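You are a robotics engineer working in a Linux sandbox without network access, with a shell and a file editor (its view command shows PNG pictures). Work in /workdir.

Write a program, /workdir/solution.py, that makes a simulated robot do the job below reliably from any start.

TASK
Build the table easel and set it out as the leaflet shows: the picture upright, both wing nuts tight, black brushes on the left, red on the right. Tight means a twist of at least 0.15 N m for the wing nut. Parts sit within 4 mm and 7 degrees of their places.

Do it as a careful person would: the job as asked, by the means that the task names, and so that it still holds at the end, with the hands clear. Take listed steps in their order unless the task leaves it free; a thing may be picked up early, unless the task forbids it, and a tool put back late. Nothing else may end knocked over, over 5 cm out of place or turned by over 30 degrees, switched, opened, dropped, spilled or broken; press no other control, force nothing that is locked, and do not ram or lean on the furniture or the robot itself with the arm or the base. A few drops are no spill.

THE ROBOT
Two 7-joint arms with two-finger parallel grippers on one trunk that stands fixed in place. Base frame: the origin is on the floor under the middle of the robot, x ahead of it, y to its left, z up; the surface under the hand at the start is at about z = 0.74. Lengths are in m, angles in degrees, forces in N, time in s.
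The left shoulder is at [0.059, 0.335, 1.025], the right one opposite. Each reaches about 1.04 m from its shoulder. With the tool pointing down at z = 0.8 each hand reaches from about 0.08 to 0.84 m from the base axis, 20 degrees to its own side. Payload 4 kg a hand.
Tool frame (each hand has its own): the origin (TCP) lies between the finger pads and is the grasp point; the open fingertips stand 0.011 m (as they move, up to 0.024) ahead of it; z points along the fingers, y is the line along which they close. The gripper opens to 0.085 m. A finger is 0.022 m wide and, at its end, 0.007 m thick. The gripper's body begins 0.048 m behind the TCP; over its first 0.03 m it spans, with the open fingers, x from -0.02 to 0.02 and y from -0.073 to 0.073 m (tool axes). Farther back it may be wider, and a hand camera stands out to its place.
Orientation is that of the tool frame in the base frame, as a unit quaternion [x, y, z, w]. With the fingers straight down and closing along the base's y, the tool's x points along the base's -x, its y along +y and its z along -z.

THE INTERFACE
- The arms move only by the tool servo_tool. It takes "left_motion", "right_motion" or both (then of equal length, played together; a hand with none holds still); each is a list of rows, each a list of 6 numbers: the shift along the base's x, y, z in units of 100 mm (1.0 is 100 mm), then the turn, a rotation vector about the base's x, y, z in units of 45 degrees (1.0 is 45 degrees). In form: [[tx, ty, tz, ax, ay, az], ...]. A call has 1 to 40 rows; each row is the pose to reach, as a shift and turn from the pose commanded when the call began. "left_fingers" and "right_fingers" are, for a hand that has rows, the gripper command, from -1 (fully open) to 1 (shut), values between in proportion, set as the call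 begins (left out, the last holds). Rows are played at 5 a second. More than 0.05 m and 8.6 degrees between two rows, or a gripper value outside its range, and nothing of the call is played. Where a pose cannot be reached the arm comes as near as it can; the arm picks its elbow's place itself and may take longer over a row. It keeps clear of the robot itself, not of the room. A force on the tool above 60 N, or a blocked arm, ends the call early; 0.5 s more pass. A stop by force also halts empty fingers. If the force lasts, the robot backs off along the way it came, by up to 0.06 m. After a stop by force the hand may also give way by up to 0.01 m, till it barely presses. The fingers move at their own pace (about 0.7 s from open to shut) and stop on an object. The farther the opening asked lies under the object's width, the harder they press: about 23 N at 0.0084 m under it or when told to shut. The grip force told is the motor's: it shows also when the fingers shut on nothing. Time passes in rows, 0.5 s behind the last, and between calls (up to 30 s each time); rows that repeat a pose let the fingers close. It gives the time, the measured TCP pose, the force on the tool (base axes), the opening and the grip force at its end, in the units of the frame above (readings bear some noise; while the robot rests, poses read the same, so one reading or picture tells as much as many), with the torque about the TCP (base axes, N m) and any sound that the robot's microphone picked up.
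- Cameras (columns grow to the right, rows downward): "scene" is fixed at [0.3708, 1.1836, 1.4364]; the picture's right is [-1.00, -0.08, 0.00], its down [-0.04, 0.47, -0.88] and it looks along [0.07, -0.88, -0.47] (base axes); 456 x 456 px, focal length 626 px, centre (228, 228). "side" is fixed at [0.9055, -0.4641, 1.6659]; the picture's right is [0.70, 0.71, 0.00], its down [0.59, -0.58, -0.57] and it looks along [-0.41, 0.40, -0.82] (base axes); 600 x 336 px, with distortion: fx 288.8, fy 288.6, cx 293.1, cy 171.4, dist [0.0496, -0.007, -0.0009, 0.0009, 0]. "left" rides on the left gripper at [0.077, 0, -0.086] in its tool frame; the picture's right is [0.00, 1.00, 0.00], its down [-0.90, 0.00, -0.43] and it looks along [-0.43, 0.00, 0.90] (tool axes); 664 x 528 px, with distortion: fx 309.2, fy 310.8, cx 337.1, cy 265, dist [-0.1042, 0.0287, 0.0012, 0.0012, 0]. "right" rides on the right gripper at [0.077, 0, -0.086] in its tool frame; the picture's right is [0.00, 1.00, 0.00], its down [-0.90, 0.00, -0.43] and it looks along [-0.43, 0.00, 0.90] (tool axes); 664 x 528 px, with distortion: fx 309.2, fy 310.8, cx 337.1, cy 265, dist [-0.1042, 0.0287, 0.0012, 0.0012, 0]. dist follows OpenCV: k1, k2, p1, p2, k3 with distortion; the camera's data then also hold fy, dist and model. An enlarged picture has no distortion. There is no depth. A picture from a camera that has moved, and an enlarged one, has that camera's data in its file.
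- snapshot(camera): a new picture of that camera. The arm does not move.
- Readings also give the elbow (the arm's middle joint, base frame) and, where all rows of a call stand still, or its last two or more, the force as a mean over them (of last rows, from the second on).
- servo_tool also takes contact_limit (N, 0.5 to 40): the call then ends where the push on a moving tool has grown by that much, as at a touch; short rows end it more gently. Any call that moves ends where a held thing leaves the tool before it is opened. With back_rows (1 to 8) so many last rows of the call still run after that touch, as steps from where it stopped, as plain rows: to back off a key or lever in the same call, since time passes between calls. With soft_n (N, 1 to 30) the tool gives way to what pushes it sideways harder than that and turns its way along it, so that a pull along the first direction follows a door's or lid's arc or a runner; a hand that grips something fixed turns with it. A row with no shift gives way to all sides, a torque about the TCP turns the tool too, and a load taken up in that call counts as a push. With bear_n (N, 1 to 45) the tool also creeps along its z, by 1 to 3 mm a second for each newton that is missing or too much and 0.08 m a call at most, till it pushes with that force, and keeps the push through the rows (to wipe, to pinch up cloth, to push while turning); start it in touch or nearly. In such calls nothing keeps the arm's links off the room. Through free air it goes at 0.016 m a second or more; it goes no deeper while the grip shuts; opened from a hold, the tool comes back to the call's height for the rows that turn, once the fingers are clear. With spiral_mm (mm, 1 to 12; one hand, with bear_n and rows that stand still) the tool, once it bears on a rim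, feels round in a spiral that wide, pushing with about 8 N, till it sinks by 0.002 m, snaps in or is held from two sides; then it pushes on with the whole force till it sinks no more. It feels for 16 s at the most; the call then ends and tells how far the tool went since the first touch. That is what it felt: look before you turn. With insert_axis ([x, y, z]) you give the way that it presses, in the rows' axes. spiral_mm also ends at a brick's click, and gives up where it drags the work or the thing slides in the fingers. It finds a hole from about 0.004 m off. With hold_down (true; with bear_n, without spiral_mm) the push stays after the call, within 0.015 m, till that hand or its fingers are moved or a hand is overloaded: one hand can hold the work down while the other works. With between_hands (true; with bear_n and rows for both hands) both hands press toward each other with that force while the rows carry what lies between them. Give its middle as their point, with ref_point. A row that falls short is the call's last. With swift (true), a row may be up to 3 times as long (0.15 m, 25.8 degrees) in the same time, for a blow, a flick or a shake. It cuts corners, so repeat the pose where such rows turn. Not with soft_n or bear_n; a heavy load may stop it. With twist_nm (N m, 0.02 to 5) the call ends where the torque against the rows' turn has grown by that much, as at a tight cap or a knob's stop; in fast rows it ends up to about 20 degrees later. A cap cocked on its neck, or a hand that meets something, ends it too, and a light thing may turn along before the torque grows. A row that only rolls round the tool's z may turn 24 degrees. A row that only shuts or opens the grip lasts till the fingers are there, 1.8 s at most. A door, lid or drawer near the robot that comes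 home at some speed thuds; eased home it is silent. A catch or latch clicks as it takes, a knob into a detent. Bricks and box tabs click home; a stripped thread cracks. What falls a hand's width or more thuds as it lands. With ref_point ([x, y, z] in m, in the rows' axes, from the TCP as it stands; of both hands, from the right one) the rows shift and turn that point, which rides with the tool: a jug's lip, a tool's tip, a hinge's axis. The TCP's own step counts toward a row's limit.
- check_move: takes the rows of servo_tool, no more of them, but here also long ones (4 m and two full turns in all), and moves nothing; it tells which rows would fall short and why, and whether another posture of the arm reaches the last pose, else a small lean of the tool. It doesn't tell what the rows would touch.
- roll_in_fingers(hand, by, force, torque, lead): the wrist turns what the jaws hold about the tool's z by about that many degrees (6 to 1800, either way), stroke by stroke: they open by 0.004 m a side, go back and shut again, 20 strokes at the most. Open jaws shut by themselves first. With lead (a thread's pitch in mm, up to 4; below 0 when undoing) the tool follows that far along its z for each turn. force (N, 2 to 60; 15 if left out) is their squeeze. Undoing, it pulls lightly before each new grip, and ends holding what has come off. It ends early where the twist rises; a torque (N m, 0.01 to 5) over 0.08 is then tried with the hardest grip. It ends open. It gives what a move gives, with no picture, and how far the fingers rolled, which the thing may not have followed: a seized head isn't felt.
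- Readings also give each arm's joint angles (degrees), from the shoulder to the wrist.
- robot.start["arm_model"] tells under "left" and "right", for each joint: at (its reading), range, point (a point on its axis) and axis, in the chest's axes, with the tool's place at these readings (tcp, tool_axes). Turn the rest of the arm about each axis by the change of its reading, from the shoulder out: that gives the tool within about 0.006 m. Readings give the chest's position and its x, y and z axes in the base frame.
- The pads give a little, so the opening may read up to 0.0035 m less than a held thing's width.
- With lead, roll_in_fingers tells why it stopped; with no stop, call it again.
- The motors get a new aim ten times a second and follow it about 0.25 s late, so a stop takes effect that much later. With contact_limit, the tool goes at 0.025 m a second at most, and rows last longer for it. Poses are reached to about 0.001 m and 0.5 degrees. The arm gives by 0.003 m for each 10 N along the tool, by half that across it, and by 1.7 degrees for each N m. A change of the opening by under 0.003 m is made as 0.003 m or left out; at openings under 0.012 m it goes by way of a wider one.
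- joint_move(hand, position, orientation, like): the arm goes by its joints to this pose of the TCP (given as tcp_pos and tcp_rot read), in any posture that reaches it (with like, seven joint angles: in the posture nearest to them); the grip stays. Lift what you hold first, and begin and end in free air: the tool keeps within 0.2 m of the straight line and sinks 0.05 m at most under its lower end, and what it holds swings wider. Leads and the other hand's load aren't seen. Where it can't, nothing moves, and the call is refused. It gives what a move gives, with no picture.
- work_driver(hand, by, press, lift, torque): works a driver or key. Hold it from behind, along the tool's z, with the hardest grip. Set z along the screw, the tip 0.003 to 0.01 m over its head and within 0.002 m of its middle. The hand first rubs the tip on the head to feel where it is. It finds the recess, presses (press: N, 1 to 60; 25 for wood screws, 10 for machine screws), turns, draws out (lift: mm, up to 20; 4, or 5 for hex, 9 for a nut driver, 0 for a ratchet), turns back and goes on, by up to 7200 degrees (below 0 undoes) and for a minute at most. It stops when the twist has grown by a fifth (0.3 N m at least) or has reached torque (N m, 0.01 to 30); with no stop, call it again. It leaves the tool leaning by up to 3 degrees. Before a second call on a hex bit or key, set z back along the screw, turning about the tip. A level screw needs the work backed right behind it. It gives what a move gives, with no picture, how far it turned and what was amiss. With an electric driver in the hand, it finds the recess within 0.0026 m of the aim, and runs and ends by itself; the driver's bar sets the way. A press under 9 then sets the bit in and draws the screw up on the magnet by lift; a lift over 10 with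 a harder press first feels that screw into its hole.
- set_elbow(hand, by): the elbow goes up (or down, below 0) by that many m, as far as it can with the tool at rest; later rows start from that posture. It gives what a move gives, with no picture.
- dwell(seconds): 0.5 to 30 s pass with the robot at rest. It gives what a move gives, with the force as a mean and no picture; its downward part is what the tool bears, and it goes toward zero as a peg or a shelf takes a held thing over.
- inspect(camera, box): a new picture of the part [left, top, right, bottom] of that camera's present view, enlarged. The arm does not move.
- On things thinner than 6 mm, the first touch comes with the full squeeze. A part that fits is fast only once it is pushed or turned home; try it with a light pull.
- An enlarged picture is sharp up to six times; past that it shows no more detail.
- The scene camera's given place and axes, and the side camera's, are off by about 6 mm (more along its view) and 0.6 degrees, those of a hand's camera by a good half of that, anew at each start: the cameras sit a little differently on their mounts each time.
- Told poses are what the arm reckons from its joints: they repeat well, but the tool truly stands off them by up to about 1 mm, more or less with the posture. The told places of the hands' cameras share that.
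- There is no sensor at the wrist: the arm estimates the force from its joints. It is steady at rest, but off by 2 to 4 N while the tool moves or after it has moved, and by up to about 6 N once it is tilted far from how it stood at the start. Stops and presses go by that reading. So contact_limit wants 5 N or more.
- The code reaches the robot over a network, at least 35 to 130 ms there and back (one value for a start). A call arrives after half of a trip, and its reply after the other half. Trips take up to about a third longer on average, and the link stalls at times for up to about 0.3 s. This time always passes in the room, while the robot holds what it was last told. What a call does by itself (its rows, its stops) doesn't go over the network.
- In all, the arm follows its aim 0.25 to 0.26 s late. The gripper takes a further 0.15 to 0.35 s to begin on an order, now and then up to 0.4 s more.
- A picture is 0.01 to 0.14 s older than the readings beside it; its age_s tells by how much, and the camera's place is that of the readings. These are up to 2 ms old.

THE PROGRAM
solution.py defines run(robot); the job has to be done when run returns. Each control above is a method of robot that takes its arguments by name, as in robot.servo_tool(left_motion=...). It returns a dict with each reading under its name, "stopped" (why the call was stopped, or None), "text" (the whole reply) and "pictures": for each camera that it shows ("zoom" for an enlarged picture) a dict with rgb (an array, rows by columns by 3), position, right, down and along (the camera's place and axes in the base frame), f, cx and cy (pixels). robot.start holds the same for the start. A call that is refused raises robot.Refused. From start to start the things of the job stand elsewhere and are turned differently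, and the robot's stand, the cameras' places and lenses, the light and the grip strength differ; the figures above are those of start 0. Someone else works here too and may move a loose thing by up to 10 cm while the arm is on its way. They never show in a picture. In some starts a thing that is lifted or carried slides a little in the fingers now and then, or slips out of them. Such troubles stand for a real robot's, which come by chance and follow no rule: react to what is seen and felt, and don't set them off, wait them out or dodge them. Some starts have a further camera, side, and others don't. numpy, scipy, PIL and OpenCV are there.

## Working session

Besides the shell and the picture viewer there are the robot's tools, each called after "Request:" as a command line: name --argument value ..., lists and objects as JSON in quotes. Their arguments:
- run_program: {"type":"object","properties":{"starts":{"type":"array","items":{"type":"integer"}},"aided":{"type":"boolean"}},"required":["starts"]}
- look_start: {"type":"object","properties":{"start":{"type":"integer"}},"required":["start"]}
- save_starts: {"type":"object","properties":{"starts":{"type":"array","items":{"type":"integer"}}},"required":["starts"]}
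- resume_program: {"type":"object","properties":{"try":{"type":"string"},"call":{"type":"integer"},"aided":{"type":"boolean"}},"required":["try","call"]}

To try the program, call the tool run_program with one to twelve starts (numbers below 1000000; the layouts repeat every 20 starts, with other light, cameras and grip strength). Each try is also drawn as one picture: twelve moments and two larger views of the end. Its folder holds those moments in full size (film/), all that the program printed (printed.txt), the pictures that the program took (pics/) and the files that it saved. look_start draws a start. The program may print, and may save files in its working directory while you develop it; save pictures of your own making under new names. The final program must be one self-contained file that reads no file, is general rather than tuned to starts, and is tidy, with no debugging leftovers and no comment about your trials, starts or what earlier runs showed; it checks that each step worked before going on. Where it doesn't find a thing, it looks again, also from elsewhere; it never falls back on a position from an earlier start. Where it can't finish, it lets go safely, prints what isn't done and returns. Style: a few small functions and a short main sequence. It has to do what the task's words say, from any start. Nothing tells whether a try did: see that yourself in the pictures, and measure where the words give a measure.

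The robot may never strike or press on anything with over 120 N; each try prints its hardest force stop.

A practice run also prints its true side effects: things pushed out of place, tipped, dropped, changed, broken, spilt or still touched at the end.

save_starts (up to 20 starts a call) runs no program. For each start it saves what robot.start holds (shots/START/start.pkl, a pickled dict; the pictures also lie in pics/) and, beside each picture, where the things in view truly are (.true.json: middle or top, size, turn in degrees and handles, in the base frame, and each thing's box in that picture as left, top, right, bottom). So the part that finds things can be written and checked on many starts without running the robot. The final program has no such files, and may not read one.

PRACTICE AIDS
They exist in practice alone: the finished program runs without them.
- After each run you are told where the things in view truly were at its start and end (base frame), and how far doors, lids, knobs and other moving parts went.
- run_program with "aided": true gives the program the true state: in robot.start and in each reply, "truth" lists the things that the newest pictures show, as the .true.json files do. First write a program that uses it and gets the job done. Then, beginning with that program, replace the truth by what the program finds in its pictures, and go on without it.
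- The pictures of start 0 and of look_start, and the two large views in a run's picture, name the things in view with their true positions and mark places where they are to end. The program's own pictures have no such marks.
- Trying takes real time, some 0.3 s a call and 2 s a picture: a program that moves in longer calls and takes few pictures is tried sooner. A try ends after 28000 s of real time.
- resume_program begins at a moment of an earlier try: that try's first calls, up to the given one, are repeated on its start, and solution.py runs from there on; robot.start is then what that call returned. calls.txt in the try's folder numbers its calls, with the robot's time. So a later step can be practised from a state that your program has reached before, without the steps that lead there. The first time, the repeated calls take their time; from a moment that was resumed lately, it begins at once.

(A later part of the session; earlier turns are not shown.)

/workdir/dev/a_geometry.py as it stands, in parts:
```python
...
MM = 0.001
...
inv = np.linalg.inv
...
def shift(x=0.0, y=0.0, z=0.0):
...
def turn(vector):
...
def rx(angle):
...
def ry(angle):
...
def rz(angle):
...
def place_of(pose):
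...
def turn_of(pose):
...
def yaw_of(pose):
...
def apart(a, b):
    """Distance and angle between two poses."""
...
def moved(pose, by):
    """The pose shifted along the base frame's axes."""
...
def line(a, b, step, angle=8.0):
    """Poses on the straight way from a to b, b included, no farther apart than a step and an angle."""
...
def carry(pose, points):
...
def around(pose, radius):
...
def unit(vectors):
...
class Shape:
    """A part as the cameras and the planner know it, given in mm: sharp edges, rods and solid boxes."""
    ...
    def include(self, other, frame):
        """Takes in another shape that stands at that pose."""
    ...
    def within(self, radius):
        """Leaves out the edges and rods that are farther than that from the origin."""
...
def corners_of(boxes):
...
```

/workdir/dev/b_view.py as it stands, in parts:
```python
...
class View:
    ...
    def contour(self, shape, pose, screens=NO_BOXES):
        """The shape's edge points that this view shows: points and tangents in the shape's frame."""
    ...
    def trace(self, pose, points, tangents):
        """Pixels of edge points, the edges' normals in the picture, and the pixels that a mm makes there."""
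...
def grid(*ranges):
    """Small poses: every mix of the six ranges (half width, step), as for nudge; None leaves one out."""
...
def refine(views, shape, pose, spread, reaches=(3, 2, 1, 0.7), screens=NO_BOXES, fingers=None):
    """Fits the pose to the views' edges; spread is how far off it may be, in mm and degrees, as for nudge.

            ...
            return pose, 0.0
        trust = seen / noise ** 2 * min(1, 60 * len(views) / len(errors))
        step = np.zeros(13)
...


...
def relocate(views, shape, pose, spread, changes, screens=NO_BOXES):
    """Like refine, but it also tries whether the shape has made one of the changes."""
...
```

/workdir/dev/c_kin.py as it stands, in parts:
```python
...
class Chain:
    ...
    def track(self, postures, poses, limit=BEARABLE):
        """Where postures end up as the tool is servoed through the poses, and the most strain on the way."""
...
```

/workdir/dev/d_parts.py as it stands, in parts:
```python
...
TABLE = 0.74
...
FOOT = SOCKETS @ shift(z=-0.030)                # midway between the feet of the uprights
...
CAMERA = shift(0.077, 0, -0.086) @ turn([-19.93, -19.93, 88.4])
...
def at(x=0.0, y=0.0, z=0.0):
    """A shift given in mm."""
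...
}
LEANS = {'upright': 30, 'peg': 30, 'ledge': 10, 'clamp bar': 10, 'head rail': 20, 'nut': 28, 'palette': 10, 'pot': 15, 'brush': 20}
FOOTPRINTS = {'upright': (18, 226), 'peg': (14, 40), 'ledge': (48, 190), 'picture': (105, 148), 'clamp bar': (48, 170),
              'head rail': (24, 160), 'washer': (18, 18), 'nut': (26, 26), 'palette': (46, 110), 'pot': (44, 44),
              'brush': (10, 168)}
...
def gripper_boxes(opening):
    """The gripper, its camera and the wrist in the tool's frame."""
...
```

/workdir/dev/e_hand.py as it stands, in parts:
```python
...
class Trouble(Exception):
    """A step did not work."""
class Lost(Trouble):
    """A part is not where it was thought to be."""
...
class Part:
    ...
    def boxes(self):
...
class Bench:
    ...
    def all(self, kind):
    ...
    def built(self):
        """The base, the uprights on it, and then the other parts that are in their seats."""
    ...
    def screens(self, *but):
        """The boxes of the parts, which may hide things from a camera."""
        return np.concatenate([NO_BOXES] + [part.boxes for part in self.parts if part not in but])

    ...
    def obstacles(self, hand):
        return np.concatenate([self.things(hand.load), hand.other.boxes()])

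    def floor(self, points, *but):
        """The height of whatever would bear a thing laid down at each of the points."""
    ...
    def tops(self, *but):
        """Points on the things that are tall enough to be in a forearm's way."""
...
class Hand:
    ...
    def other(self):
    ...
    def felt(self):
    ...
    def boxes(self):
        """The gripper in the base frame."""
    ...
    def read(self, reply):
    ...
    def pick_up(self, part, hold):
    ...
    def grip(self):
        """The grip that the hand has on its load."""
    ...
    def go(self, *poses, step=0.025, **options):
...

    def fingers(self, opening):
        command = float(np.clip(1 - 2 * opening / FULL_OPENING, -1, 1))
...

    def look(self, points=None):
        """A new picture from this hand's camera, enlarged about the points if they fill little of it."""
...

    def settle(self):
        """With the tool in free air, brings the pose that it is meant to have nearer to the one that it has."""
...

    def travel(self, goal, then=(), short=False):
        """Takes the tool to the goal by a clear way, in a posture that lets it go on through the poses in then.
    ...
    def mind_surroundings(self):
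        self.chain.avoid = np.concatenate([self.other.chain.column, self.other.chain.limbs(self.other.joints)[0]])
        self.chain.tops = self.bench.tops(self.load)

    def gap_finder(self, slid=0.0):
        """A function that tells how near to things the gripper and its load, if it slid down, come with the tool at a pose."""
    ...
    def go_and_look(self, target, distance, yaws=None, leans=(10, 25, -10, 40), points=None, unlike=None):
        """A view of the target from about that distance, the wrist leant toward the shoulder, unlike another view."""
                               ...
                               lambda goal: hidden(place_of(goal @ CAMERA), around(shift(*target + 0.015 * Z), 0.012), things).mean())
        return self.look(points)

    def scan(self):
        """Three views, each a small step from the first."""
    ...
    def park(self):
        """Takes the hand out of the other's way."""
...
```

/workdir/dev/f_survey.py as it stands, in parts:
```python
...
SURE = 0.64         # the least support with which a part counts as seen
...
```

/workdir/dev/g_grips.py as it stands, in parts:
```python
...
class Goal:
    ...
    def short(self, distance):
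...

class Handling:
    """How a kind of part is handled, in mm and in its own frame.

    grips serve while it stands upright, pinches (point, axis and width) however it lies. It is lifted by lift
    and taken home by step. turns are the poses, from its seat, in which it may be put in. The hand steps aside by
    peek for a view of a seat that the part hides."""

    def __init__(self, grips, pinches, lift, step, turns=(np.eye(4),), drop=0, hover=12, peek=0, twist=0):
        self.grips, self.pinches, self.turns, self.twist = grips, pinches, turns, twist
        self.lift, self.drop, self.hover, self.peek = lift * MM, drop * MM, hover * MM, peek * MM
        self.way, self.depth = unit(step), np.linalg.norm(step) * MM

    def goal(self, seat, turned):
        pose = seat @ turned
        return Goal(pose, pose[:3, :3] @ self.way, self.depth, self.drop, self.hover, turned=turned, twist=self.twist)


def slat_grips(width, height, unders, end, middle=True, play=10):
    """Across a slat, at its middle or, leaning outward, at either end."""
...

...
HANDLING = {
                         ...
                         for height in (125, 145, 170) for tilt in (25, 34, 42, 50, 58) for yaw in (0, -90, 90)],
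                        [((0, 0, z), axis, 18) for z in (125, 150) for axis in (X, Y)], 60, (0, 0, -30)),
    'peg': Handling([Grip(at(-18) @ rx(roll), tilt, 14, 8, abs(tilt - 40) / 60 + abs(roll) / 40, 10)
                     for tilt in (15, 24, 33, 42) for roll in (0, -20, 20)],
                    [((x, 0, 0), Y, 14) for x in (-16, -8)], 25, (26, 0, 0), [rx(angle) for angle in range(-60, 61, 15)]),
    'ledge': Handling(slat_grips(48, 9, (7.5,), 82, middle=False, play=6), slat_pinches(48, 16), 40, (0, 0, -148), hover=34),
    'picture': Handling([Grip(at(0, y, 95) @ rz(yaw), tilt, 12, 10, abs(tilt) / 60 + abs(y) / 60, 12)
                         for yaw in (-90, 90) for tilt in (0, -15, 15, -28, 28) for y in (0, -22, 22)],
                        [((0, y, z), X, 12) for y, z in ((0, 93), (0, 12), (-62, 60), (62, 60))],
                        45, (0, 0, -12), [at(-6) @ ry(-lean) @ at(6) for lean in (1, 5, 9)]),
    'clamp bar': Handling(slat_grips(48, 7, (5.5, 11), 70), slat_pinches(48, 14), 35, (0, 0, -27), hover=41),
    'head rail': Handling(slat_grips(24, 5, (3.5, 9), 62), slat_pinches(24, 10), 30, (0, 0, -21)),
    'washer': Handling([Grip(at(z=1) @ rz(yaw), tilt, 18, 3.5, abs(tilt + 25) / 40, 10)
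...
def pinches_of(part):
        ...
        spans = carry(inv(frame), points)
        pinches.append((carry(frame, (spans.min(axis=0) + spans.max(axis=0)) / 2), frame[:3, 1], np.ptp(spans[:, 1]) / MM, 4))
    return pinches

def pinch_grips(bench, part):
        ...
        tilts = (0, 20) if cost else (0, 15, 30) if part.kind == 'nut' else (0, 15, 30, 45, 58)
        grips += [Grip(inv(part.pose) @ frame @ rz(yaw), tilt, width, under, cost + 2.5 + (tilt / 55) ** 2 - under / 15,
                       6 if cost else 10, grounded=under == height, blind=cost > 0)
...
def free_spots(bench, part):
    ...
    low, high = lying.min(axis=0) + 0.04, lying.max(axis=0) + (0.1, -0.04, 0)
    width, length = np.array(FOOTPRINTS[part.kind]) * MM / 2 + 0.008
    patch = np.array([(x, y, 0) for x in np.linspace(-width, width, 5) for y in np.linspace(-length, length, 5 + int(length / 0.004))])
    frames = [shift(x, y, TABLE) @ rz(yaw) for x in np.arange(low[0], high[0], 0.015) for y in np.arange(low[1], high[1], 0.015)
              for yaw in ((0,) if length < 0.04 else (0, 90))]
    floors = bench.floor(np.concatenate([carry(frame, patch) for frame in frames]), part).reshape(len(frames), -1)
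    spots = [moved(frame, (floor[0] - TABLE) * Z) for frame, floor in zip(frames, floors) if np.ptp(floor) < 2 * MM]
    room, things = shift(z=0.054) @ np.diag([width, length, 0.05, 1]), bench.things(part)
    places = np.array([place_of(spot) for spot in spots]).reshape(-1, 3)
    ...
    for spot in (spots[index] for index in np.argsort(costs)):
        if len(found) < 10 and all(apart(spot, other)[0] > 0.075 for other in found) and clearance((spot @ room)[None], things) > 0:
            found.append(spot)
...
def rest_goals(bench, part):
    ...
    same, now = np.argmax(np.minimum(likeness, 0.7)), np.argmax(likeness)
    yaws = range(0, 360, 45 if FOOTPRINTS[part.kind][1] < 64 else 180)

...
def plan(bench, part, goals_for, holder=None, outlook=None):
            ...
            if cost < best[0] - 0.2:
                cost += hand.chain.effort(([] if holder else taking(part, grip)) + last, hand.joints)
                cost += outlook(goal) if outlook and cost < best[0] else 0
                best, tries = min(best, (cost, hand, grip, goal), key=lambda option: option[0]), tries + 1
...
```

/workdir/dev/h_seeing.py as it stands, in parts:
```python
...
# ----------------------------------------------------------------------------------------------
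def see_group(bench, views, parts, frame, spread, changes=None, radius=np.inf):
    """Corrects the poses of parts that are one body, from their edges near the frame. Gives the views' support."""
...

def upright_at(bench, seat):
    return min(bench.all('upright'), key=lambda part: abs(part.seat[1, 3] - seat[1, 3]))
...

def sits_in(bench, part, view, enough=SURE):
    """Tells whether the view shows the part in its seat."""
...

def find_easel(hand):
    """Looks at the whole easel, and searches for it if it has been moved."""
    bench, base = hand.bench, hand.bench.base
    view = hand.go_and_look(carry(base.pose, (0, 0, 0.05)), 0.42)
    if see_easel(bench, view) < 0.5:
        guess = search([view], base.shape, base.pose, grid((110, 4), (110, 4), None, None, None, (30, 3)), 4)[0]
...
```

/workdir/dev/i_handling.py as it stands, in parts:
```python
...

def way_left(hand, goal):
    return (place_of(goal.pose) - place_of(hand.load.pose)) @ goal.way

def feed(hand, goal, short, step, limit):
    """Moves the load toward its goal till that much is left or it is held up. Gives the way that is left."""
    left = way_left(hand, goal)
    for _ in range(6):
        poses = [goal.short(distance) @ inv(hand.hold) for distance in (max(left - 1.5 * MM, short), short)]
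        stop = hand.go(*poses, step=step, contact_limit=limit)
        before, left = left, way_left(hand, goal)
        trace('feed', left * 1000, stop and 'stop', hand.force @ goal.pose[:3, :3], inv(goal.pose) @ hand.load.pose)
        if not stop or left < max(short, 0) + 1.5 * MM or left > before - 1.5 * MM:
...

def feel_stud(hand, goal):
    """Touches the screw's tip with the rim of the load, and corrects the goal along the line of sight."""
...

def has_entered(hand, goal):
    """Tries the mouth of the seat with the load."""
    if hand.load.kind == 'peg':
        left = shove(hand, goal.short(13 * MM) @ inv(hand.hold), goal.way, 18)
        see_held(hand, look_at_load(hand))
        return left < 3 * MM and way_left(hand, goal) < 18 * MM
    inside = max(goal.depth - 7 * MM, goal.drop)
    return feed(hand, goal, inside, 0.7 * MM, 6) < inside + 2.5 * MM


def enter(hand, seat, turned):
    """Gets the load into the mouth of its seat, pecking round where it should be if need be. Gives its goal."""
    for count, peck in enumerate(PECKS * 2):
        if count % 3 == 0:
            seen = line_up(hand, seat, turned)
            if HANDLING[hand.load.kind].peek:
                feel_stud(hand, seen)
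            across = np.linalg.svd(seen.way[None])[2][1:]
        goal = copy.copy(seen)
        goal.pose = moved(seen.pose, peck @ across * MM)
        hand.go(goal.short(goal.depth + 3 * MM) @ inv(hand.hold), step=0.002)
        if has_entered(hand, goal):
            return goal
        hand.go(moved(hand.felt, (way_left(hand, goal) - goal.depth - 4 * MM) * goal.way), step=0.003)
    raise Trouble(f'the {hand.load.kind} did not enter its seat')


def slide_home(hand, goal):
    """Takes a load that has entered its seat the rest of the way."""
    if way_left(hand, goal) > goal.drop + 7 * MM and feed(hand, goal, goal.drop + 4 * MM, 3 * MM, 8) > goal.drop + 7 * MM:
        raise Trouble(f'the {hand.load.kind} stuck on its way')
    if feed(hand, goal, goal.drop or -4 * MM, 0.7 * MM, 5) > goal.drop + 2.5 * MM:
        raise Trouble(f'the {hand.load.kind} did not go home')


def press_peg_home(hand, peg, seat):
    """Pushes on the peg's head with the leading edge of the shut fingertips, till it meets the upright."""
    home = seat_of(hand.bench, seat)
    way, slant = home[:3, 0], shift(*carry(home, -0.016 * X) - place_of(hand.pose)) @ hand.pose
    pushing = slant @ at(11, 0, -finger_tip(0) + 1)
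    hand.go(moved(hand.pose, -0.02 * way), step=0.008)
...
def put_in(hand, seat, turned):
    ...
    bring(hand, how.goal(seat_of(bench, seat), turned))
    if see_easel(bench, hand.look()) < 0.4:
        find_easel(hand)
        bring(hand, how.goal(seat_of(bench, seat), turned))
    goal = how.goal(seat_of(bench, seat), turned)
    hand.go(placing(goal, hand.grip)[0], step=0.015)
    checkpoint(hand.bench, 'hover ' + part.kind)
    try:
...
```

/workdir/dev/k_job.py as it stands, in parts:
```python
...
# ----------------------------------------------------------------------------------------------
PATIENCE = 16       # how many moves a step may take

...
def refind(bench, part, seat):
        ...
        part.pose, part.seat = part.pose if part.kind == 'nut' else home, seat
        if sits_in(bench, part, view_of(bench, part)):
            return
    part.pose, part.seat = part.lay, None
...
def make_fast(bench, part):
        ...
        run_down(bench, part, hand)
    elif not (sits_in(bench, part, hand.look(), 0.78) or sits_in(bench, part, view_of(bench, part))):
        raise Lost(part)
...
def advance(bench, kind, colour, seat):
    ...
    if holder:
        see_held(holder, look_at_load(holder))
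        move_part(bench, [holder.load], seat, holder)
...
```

```bash
cd /workdir; cp -r dev /tmp/dev_before_030; cat dev/sub.py; cat dev/offsim.py; cat dev/seg.sh dev/log.sh
```

```text
def sub(f,a,b,c=1):
    f='/workdir/dev/'+f; s=open(f).read(); assert a in s,(f,a); open(f,'w').write(s.replace(a,b) if c==0 else s.replace(a,b,c))
def between(f,a,b,new):
    f='/workdir/dev/'+f; s=open(f).read(); i=s.index(a); j=s.index(b,i) if b else len(s); open(f,'w').write(s[:i]+new+s[j:])
# offline kinematic run of the whole job: offsim.py [-v] n..
import sys; A=sys.argv[1:]; __name__='x'
exec(open('/workdir/dev/plantest.py').read()); exec(open('/workdir/dev/fake.py').read())
SEED=int(os.environ.get('SEED',0)); NUTS=pickle.load(open('/workdir/dev/nuts.pkl','rb')) if os.path.exists('/workdir/dev/nuts.pkl') else {}
Hand.look=_look; checkpoint=lambda *a:0; LOG=[]
def trace(*a):
    LOG.append(a)
    if '-v' in A and a[0] in ('plan','TROUBLE','hold','short','stroke'): print('  ',*map(fmt,a))
refine=lambda views,shape,pose,*a,**k:(pose,1.0); relocate=refine
see_stud=lambda *a:0; see_nut=lambda *a:90
_press=press_peg_home
def press_peg_home(*a):
    OUT.append('hold %s%.1f'%[l for l in LOG if l[0]=='hold'][-1][1:])
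    try: _press(*a)
    except Lost: pass
def tighten(fork): OUT.append('fork %s%.0f'%(fork.hand.side[0],np.linalg.norm(fork.lean))); return True
PLACES={0:[(.405,-.238),(.487,-.478)],1:[(.32,-.215),(.37,-.42)],2:[(.475,-.347),(.415,-.545)],5:[(.33,-.275),(.275,-.213)],6:[(.44,-.497),(.32,-.397)],12:[(.455,-.64),(.24,-.372)],16:[(.2,-.263),(.205,-.367)],17:[(.455,-.21),(.435,-.453)]}
View.__init__.__defaults__; _take=take
def take(hand,part,grip,then):
    _f=hand.fingers
    def f(o):
        if o==0: R.width[hand.side]=grip.width
        _f(o)
    hand.fingers=f
    try: _take(hand,part,grip,then)
    finally: del hand.fingers
    OUT.append('%s %s%.1f'%(part.kind[:3],hand.side[0],[l for l in LOG if l[0]=='plan' and len(l)>5 and l[5] is grip.pose][-1][2]))
_drive=Hand.drive
def drive(self,*a):
    gap=self.gap_finder(); g=[]; R.watch=lambda s,T:g.append(gap(T)); _drive(self,*a); R.watch=None
    if min(g)<0.002: OUT.append('[gap %.0f]'%(min(g)*1000))
Hand.drive=drive
def world(n):
    b=make(n); T=truth(n); bar=T['easel clamp bar'][0]; rng=np.random.default_rng(n+SEED)
    if n in (1,5,6,17): b.all('clamp bar')[0].pose=shift(*bar[:2],.74+.005*(n==6))@rz(bar[3])@RESTS['clamp bar'][0]
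    for p,c in zip(b.all('brush'),('black','red','black','red')): p.colour=c
    t=b.all('small tray')[0].pose
    def lie(xy):
        for k in range(200):
            q=np.array([*xy,0])+rng.normal(0,.0002*k,3)*(1,1,0); P=shift(q[0],q[1],b.floor(q[None])[0])@rz(rng.uniform(0,360))@RESTS['nut'][rng.integers(1,4)]
            if clearance(moved(P,.003*Z)@SHAPES['nut'].boxes,b.screens())>.001: return P
    for P in NUTS.get(n,{}).get('nuts') or [lie(xy) for xy in PLACES.get(n,[carry(t,(-.12,.04,0))[:2],carry(t,(-.06,-.17,0))[:2]])]: b.parts.append(Part('nut',P))
    return b.parts,NUTS.get(n,{}).get('clutter',NO_BOXES)
if 'lib' not in A:
  for n in [int(a) for a in A if a[0]!='-']:
    R=Fake(n); b=Bench(R); b.parts,b.clutter=world(n); OUT=[]; t=time.time()
    for h in b.hands.values(): h.park()
    for kind,colour,seat in STEPS:
        k=len(LOG); skip=any(a[1:] in ('nuts','pegs') for a in A) and '-'+kind+'s' not in A
        try: ok=not skip and do_step(b,kind,colour,seat)
        except Trouble as e: ok=False; OUT.append('EXC '+str(e))
        OUT+=['T:'+str(l[2])[:30] for l in LOG[k:] if l[0]=='TROUBLE'][:2]
        if not ok:
            OUT+=[kind+' FAIL']*(not skip); p=[p for p in b.all(kind) if p.seat is None and p.colour==colour][0]; p.pose=seat_of(b,seat); p.seat=seat; p.fast=True
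            for h in b.hands.values(): h.load=None
    print(n,'cpu %.0f sim %.0f swing %.0f calls %d'%(time.time()-t,R.t,R.swing,R.n),' '.join(OUT),flush=True)
#!/bin/bash
# seg.sh run from to [pattern to drop]
cat /workdir/runs/$1*/log.txt | awk -F'[][ ]' -v a=$2 -v b=$3 '$2>=a && $2<=b' | grep -v "    later\|  upright <\|  rectangle" | grep -Ev "${4:-XXXX}" | sed 's/ [0-9]*s\]/]/; s/  */ /g' | cut -c1-${W:-170}
#!/bin/bash
# log.sh run [pattern]: the run's log without the routine lines
grep -v "  upright <\|^ *[~^]*$\|^    " /workdir/runs/$1*/log.txt | grep -E "${2:-.}" | cut -c1-${W:-230}
```

```bash
cd /workdir; cat > /tmp/e1.py <<'EOF'
exec(open('/workdir/dev/sub.py').read())
sub('b_view.py', "min(1, 60 * len(views) / len(errors))", "min(1, (60 if fingers else 12) * len(views) / len(errors))")

# ---- bench and hand
sub('e_hand.py', '''        """The boxes of the parts, which may hide things from a camera."""
        return''', '''        """The boxes of the parts that are at rest, which may hide things from a camera."""
        but += tuple(hand.load for hand in self.hands.values())
        return''')
sub('e_hand.py', "self.things(hand.load), hand.other.boxes()", "self.things(), hand.other.boxes()")
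sub('e_hand.py', "self.bench.tops(self.load)", "self.bench.tops()")
sub('e_hand.py', '''    def fingers(self, opening):''', '''    def aim(self, pose):
        """Goes to a pose nearby, and then makes up for what the arm is off by."""
        for _ in range(3):
            self.go(pose, step=0.004)
            if apart(self.felt, pose)[0] < 0.6 * MM:
                break
            self.settle()

    def creep(self, pose, way, step, limit):
        """Goes along the way to the pose, unless it is held up twice on end by limit N. Gives the way that is left."""
        left, stalls = (place_of(pose) - place_of(self.felt)) @ way, 0
        for _ in range(12):
            stop = self.go(moved(pose, -max(left - 1.5 * MM, 0) * way), pose, step=step, contact_limit=limit)
            before, left = left, (place_of(pose) - place_of(self.felt)) @ way
            stalls = stalls + 1 if left > before - 1.2 * MM else 0
            trace('  creep', left * 1000, stop and 'stop', self.force)
            if not stop or left < 1.2 * MM or stalls > 1:
                break
        return left

    def fingers(self, opening):''')
sub('e_hand.py', '''    def settle(self):''', '''    def look_past_load(self, points=None):
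        """Like look, for fitting other things than the load."""
        view = self.look(points)
        if self.load:
            view.screens = np.concatenate([view.screens, self.load.boxes])
        return view

    def settle(self):''')

# ---- seeing
between('h_seeing.py', 'def see_group(', 'def upright_at(', '''def shape_of(parts, frame, radius=np.inf):
    """The parts as one shape about the frame, with their edges near it."""
    shape = Shape()
    for part in parts:
        shape.include(part.shape, inv(frame) @ part.pose)
    return shape.within(radius)


def see_group(bench, views, parts, frame, spread, changes=None, radius=np.inf):
    """Corrects the poses of parts that are one body, from their edges near the frame. Gives the views' support."""
    shape, screens = shape_of(parts, frame, radius), bench.screens(*parts)
    if changes is None:
        pose, support = refine(views, shape, frame, spread, screens=screens)
    else:
        pose, support = relocate(views, shape, frame, spread, changes, screens)
    trace('  group', parts[0].kind, len(parts), radius, inv(frame) @ pose, support)
    for part in parts:
        part.pose = pose @ inv(frame) @ part.pose
    return support


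def see_lying(bench, part, view):
    """Corrects the pose of a part that lies about where it was last seen. Gives the view's support."""
    turning = min(15, 600 / FOOTPRINTS[part.kind][1])
    return see_group(bench, [view], [part], shift(*part.middle), (2, 2, 1, 0.4, 0.4, turning / 2),
                     grid((7, 1), (7, 1), None, None, None, (turning, turning / 3)))


def see_held(hand):
    """Looks at the load and corrects how it sits in the fingers. Tells whether it has slid."""
    corners = corners_of(hand.load.boxes)
    view = hand.look(np.r_[corners, corners - 0.02 * Z, around(hand.felt, 0.015)])
    pads, screens = hand.felt @ at(z=12), hand.bench.screens()
    shape, spread = Shape().include(hand.load.shape, at(z=-12) @ hand.taken), (1.2, 0.3, 1.2, 0.3, 1, 0.3)
    down = -pads[2, :3] * (1, 0, 1)
    slides = np.array([at(*down * way) @ ry(angle) for way in range(-8, 36) for angle in range(-12, 13, 2)])
    pose, support = relocate([view], shape, pads, spread, slides, screens)
    if support < 0.65:
        pose, support = relocate([view], shape, pose, spread, grid((14, 2), None, (14, 2), None, (45, 2.5)), screens)
    trace('held', hand.load.kind, inv(pads) @ pose, support)
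    hand.hold = inv(hand.felt) @ pose @ at(z=-12) @ hand.taken
    hand.load.pose = hand.felt @ hand.hold
    distance, angle = apart(pads, pose)
    if distance > 4 * MM or angle > 4:
        trace('SLID')
        hand.taken = hand.hold
    return hand.taken is hand.hold


def see_easel(bench, *views):
    """Corrects the pose of the base and of the uprights, which lean in their sockets. Gives the views' support."""
    base = bench.base
    level = shift(*base.pose[:2, 3], (base.pose[2, 3] + TABLE) / 2) @ rz(yaw_of(base.pose)) @ inv(base.pose)
    for part in bench.built:
        part.pose = level @ part.pose
    support = see_group(bench, views, bench.built, base.pose, (2, 2, 1, 0.4, 0.4, 0.7))
    for reach, enough in ((6, 0.7), (24, 0.45)):
        if support < enough:
            support = see_group(bench, views, bench.built, base.pose, (2, 2, 1, 0.4, 0.4, 0.7),
                                grid((reach, reach / 8), (reach, reach / 8), None, None, None, (reach / 3, reach / 12)))
    rack = [part for part in bench.built[1:] if part.kind == 'upright' or is_on_uprights(part.seat)]
    if any(part.kind == 'head rail' for part in rack):
        see_group(bench, views, rack, base.pose @ FOOT, (0.4, 0.4, 0.3, 0.4, 0.6, 0.6),
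                  grid(None, None, None, (1.2, 0.3), (1.8, 0.3), (2, 1)))
        return support
    rests = [inv(seat_of(bench, part.seat)) @ part.pose for part in rack[2:]]
    for part in rack[:2]:
        socket = base.pose @ part.seat
        lean = turn(np.degrees(np.cross(Z, carry(inv(socket) @ part.pose, 0.2 * Z) / 0.2)))
        guess = socket @ lean @ rz(yaw_of(inv(socket) @ part.pose))
        part.pose, seen = relocate(views, part.shape, guess, (0.4, 0.4, 0.3, 0.6, 0.6, 0.5),
                                   grid(None, None, None, (1.8, 0.3), (1.8, 0.3)), bench.screens(part))
        trace('  upright', inv(socket) @ part.pose, seen)
    for part, rest in zip(rack[2:], rests):
        part.pose = seat_of(bench, part.seat) @ rest
    return support


''')
between('h_seeing.py', 'def sits_in(', 'def find_easel(', '''def sits_in(bench, part, view, enough):
    """Tells whether the view shows the part in its seat."""
    see_easel(bench, view)
    changes = grid(None, None, (4, 2), None, None, (90, 7.5)) if part.kind == 'nut' else grid((1.5, 1.5), (1.5, 1.5))
    pose, support = relocate([view], part.shape, part.pose, (1.5, 1.5, 1.5, 1.5, 1.5, 1.5), changes, bench.screens(part))
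    trace('seated', part.kind, inv(part.pose) @ pose, support)
    distance, angle = apart(part.pose, pose)
    if part.kind == 'nut' and support > enough:
        part.pose = pose
    return support > enough and (part.kind == 'nut' or distance < 3.2 * MM and angle < 4)


''')
sub('h_seeing.py', "view = hand.go_and_look(carry(base.pose, (0, 0, 0.05)), 0.42)\n", "view = hand.go_and_look(carry(base.pose, (0, 0, 0.05)), 0.42)\n")
sub('e_hand.py', "        return self.look(points)\n\n    def scan", "        return self.look_past_load(points)\n\n    def scan")

# ---- grips
between('g_grips.py', 'class Handling:', 'def slat_grips(', '''class Handling:
    """How a kind of part is handled, in mm and in its own frame.

    grips serve while it stands upright, pinches (point, axis and width) however it lies. It is lifted by lift
    and taken home by step. turns are the poses, from its seat, in which it may be put in, and it is aimed that far
    to the front where the seat has its play there. The hand steps aside by peek for a second view of the seat."""

    def __init__(self, grips, pinches, lift, step, turns=(np.eye(4),), drop=0, hover=12, front=0.0, peek=45, twist=0):
        self.grips, self.pinches, self.turns, self.front, self.twist = grips, pinches, turns, front, twist
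        self.lift, self.drop, self.hover, self.peek = lift * MM, drop * MM, hover * MM, peek * MM
        self.way, self.depth = unit(step), np.linalg.norm(step) * MM

    def goal(self, seat, turned):
        pose = seat @ at(-self.front) @ turned
        return Goal(pose, pose[:3, :3] @ self.way, self.depth, self.drop, self.hover, turned=turned, twist=self.twist)


''')
sub('g_grips.py', "for z in (125, 150) for axis in (X, Y)], 60", "for z in (100, 125, 150, 175) for axis in (X, Y)], 60")
sub('g_grips.py', "[rx(angle) for angle in range(-60, 61, 15)]),", "[rx(angle) for angle in range(-60, 61, 15)],\n                    peek=24),")
sub('g_grips.py', "slat_pinches(48, 16), 40, (0, 0, -148), hover=34)", "slat_pinches(48, 16), 40, (0, 0, -148),\n                      hover=34, front=0.7)")
sub('g_grips.py', "for lean in (1, 5, 9)]),", "for lean in (1, 5, 9)], front=1.3),")
sub('g_grips.py', "(0, 0, -27), hover=41)", "(0, 0, -27), hover=41, front=1)")
sub('g_grips.py', "30, (0, 0, -21))", "30, (0, 0, -21), front=0.5)")
sub('g_grips.py', '''        pinches.append((carry(frame, (spans.min(axis=0) + spans.max(axis=0)) / 2), frame[:3, 1], np.ptp(spans[:, 1]) / MM, 4))
''', '''        middle = (spans.min(axis=0) + spans.max(axis=0)) / 2
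        pinches += [(carry(frame, middle + aside * MM * X), frame[:3, 1], np.ptp(spans[:, 1]) / MM, 4 + abs(aside) / 7)
                    for aside in (0, -7, 7)]
''')
sub('g_grips.py', "cost + 2.5 + (tilt / 55) ** 2 - under / 15", "cost + 2.5 + (tilt / max(tilts)) ** 2 - under / 15")
sub('g_grips.py', "width, length = np.array(FOOTPRINTS[part.kind]) * MM / 2 + 0.008\n", "width, length = np.array(FOOTPRINTS[part.kind]) * MM / 2 + 0.008\n    width += 0.012 * (length > 0.04)\n")
sub('g_grips.py', "for frame, floor in zip(frames, floors) if np.ptp(floor) < 2 * MM]", "for frame, floor in zip(frames, floors)\n             if np.ptp(floor) < 2 * MM and floor[0] < TABLE + 0.02]")
sub('g_grips.py', "if len(found) < 10 and", "if len(found) < 14 and")
sub('g_grips.py', "yaws = range(0, 360, 45 if FOOTPRINTS[part.kind][1] < 64 else 180)", "yaws = range(0, 360, 30 if FOOTPRINTS[part.kind][1] < 64 else 180)")
sub('g_grips.py', '''                cost += hand.chain.effort(([] if holder else taking(part, grip)) + last, hand.joints)
''', '''                effort = hand.chain.effort(([] if holder else taking(part, grip)) + last, hand.joints)
                if not holder and effort > to_take(hand, grip) + 3:
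                    effort = min(effort, to_take(hand, grip) + hand.chain.effort(last, hand.joints) + 1.5)
                cost += effort
''')

# ---- handling
between('i_handling.py', 'PECKS = ', 'def way_left(', '''PECKS = 1.3 * np.array([(0, 0), (1, 0), (-1, 0), (0, 0), (0, 1), (0, -1), (2, 0), (-2, 0), (1, 1), (0, 0), (-1, -1), (1, -1),
                        (-1, 1), (0, 2), (0, -2), (0, 0), (3, 0), (-3, 0)])     # in mm: along the line of sight, and across it


def touch_floor(hand, pose):
    """Lowers the fingertips till the floor holds them back. Gives the pose at the height where it does."""
    for depth in (4, 5.5, 7, 8.5):
        hand.go(moved(pose, -depth * MM * Z), step=1.5 * MM)
        if hand.felt[2, 3] - hand.pose[2, 3] > 1.6 * MM:
            break
    trace('floor', depth, (place_of(hand.felt) - place_of(pose)) * 1000, hand.force)
    return moved(pose, (hand.felt[2, 3] - pose[2, 3]) * Z)


def take(hand, part, grip, then):
    """Takes the part with that grip and lifts it, if it can in a posture that serves for the poses in then too."""
    hand.other.park()
    hand.fingers(grip.open)
    ready, *later = taking(part, grip)
    hand.mind_surroundings()
    alone, both = (hand.chain.effort([ready, *later, *more], hand.joints) for more in ([], then))
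    hand.travel(ready, later + then * bool(both < alone + 3))
    if see_lying(hand.bench, part, hand.look(np.r_[corners_of(part.boxes), around(shift(*part.middle), 0.02)])) < SURE - 0.04:
        raise Lost(part)
    part.lay = part.pose
    part.failed.append(grip.pose)
    ready, taken, lifted = taking(part, grip)
    hand.aim(taken @ shift(z=-0.03))
    if hand.creep(taken @ at(z=-3 * grip.grounded), taken[:3, 2], 0.005, 8) > 2.5 * MM:
        raise Trouble(f'the fingers met something on the way to the {part.kind}')
    if grip.grounded:
        taken = touch_floor(hand, taken)
        hand.go(taken)
    hand.fingers(0)
    trace('gripped', hand.opening * 1000, grip.width * 1000, hand.force)
    if not (3 * MM if grip.blind else grip.width - 3.5 * MM) < hand.opening < grip.width + 2.5 * MM:
        hand.fingers(max(grip.open, hand.opening + 0.006))
        raise Lost(part)
    off = inv(hand.felt) @ taken
    hand.pick_up(part, shift(*place_of(off) * (1, 0, 1)) @ ry(turn_of(off)[1]) @ inv(grip.pose))
    hand.go(lifted, step=0.008)
    height = corners_of(part.boxes)[:, 2].min()
    see_held(hand)
    part.failed.pop()
    if corners_of(part.boxes)[:, 2].min() < height - 5 * MM:
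        hand.go(moved(lifted, (height - corners_of(part.boxes)[:, 2].min()) * Z), step=0.008)


def bring(hand, goal):
    """Takes the load toward its goal and stops in free air; by a new way if it has slid."""
    for _ in range(3):
        poses = placing(goal, hand.grip)
        hand.travel(poses[0], poses[1:], short=True)
        if not see_held(hand):
            return
    raise Trouble(f'the {hand.load.kind} keeps sliding')


def step_aside(hand, mouth, distance):
    """Takes the load a step aside, to where the camera sees the most of what lies round the mouth of its seat."""
    gap, things, shape = hand.gap_finder(), hand.bench.screens(*hand.bench.built), shape_of(hand.bench.built, mouth, 2 * distance)
    carried = np.concatenate([gripper_boxes(round(hand.opening, 3))[:11], hand.hold @ hand.load.shape.boxes])
    least = min(gap(hand.pose) - MM, 0.008)

    def merit(pose):
        hand.lens.told = pose @ CAMERA
        seen = len(hand.lens.contour(shape, mouth, np.concatenate([things, pose @ carried]))[0])
        return seen / np.linalg.norm(place_of(hand.lens.told) - place_of(mouth)) ** 2

    steps = [moved(hand.pose, distance * rz(hand.yaw + angle)[:3, 0] + 0.012 * Z) for angle in range(0, 360, 45)]
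    for pose in sorted(steps, key=merit, reverse=True):
        if all(gap(other) > least for other in line(hand.pose, pose, 0.008)) and hand.chain.track(hand.joints, [pose])[1][0] < np.inf:
            trace('aside', place_of(inv(hand.pose) @ pose) * 1000)
            return hand.go(pose, step=0.012)


def line_up(hand, seat, turned):
    """Finds the seat from where the load hovers and from a step aside, and brings the load up to it. Gives its goal."""
    bench, how = hand.bench, HANDLING[hand.load.kind]
    goal = how.goal(seat_of(bench, seat), turned)
    hover, mouth = placing(goal, hand.grip)[0], goal.short(goal.depth)
    hand.go(hover, step=0.012)
    see_held(hand)
    views = [hand.look_past_load()]
    step_aside(hand, mouth, how.peek)
    views.append(hand.look_past_load(np.r_[corners_of(mouth @ hand.load.shape.boxes), around(mouth, 1.25 * how.peek)]))
    if see_easel(bench, *views) < 0.4:
        raise Trouble('the easel is not where it was')
    see_group(bench, views, bench.built, mouth, (0.5, 0.5, 0.5, 0.04, 0.04, 0.3), radius=0.085)
    if hand.load.kind in ON_STUD:
        see_stud(bench, views[1], seat)
    goal = how.goal(seat_of(bench, seat), turned)
    hand.go(placing(goal, hand.grip)[0], step=0.012)
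    hand.go(goal.short(goal.depth + 6 * MM) @ inv(hand.hold), step=0.006)
    trace('lined', inv(mouth) @ goal.short(goal.depth))
    return goal


''')
between('i_handling.py', 'def feed(', 'def feel_stud(', '''def feed(hand, goal, short, step, limit):
    """Moves the load toward its goal till that much is left or it is held up. Gives the way that is left."""
    left = short + hand.creep(goal.short(short) @ inv(hand.hold), goal.way, step, limit)
    trace('feed', left * 1000, inv(goal.pose) @ hand.load.pose)
    return left


''')
between('i_handling.py', 'def has_entered(', 'def press_peg_home(', '''def has_entered(hand, goal):
    """Tries the mouth of the seat with the load."""
    if hand.load.kind == 'peg':
        left = shove(hand, goal.short(13 * MM) @ inv(hand.hold), goal.way, 18)
        see_held(hand)
        return left < 3 * MM and way_left(hand, goal) < 18 * MM
    inside = max(goal.depth - 11 * MM, goal.drop)
    feed(hand, goal, inside, 0.7 * MM, 6)
    if hand.load.kind not in ON_STUD:
        see_held(hand)
    return way_left(hand, goal) < inside + 2.5 * MM and apart(goal.pose, hand.load.pose)[1] < 2.5


def enter(hand, seat, turned):
    """Gets the load into the mouth of its seat, pecking round where it should be if need be. Gives its goal."""
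    for count, peck in enumerate(PECKS):
        if count % 3 == 0:
            seen = line_up(hand, seat, turned)
            if hand.load.kind in ON_STUD:
                feel_stud(hand, seen)
            aside = unit(np.cross(seen.way, place_of(seen.short(seen.depth)) - place_of(hand.felt @ CAMERA)))
        goal = copy.copy(seen)
        goal.pose = moved(seen.pose, peck @ [np.cross(aside, seen.way), aside] * MM)
        hand.aim(goal.short(goal.depth + 3 * MM) @ inv(hand.hold))
        trace('peck', count)
        if has_entered(hand, goal):
            return goal
        hand.go(moved(hand.felt, (way_left(hand, goal) - goal.depth - 4 * MM) * goal.way), step=0.003)
    raise Trouble(f'the {hand.load.kind} did not enter its seat')


def slide_home(hand, goal):
    """Takes a load that has entered its seat the rest of the way, a piece at a time, and keeps it straight."""
    for _ in range(7):
        if way_left(hand, goal) < goal.drop + 7 * MM:
            return feed(hand, goal, goal.drop or -3 * MM, 0.7 * MM, 5)
        feed(hand, goal, max(way_left(hand, goal) - 0.045, goal.drop + 4 * MM), 3 * MM, 8)
        see_held(hand)
    raise Trouble(f'the {hand.load.kind} stuck on its way')


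''')
sub('i_handling.py', '''    if see_easel(bench, hand.look()) < 0.4:
        find_easel(hand)
        bring(hand, how.goal(seat_of(bench, seat), turned))
    goal = how.goal(seat_of(bench, seat), turned)
    hand.go(placing(goal, hand.grip)[0], step=0.015)
''', '''    if see_easel(bench, hand.look_past_load()) < 0.4:
        find_easel(hand)
        bring(hand, how.goal(seat_of(bench, seat), turned))
    goal = how.goal(seat_of(bench, seat), turned)
    hand.go(placing(goal, hand.grip)[0], step=0.015)
''')
sub('d_parts.py', "LEANS = {", "ON_STUD = ('washer', 'nut')\nLEANS = {")

# ---- job
sub('k_job.py', "PATIENCE = 16 ", "PATIENCE = 30 ")
sub('k_job.py', "if sits_in(bench, part, view_of(bench, part)):\n            return", "if sits_in(bench, part, view_of(bench, part), SURE + 0.08):\n            return")
sub('k_job.py', "sits_in(bench, part, hand.look(), 0.78) or sits_in(bench, part, view_of(bench, part))", "sits_in(bench, part, hand.look(), 0.78) or sits_in(bench, part, view_of(bench, part), SURE)")
sub('k_job.py', "see_held(holder, look_at_load(holder))", "see_held(holder)")
EOF
python3 /tmp/e1.py; grep -n "look_at_load\|see_held(hand, " dev/[a-z]_*.py; grep -h "seated" runs/029*/log.txt | awk '{k=$4; if($5!~/^</)k=$4" "$5; print k, $NF}' | sort | awk '{v=$NF; $NF=""; a[$0]=a[$0]" "substr(v,1,4)} END{for(k in a)print k,a[k]}'
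```

```text
washer   0.86 0.86 0.88 0.88 0.90 0.92 0.92 0.92 0.96 0.96 1 1
clamp bar   0.60 0.70 0.86 0.86 0.89 0.90 0.91
picture   0.39 0.83 0.83 0.93 0.95 0.96 0.98 0.99
nut   0.19 0.6
peg   0 0 0 0 0 0 0 0 0 0 0 0 0 0 0.15 0.17 0.22 0.25 0.25 0.27 0.3 0.37 0.37 0.45 0.66 0.8 0.85 0.85 0.85 0.85 0.87 0.87 0.87 0.87 0.89 0.95 0.97 1 1 1 1 1
palette   0.89
head rail   0.86 0.87 0.89 0.94 0.94 0.97
upright   0.84 0.89 0.92 0.93 0.93 0.94 0.94 0.94 0.94 0.94 0.94 0.94 0.94 0.94 0.94 0.94 0.95 0.95 0.97 0.97 0.98 0.98 1
ledge   0.46 0.56 0.56 0.75 0.87 0.89 0.92 0.93 0.93 0.93 0.95
```

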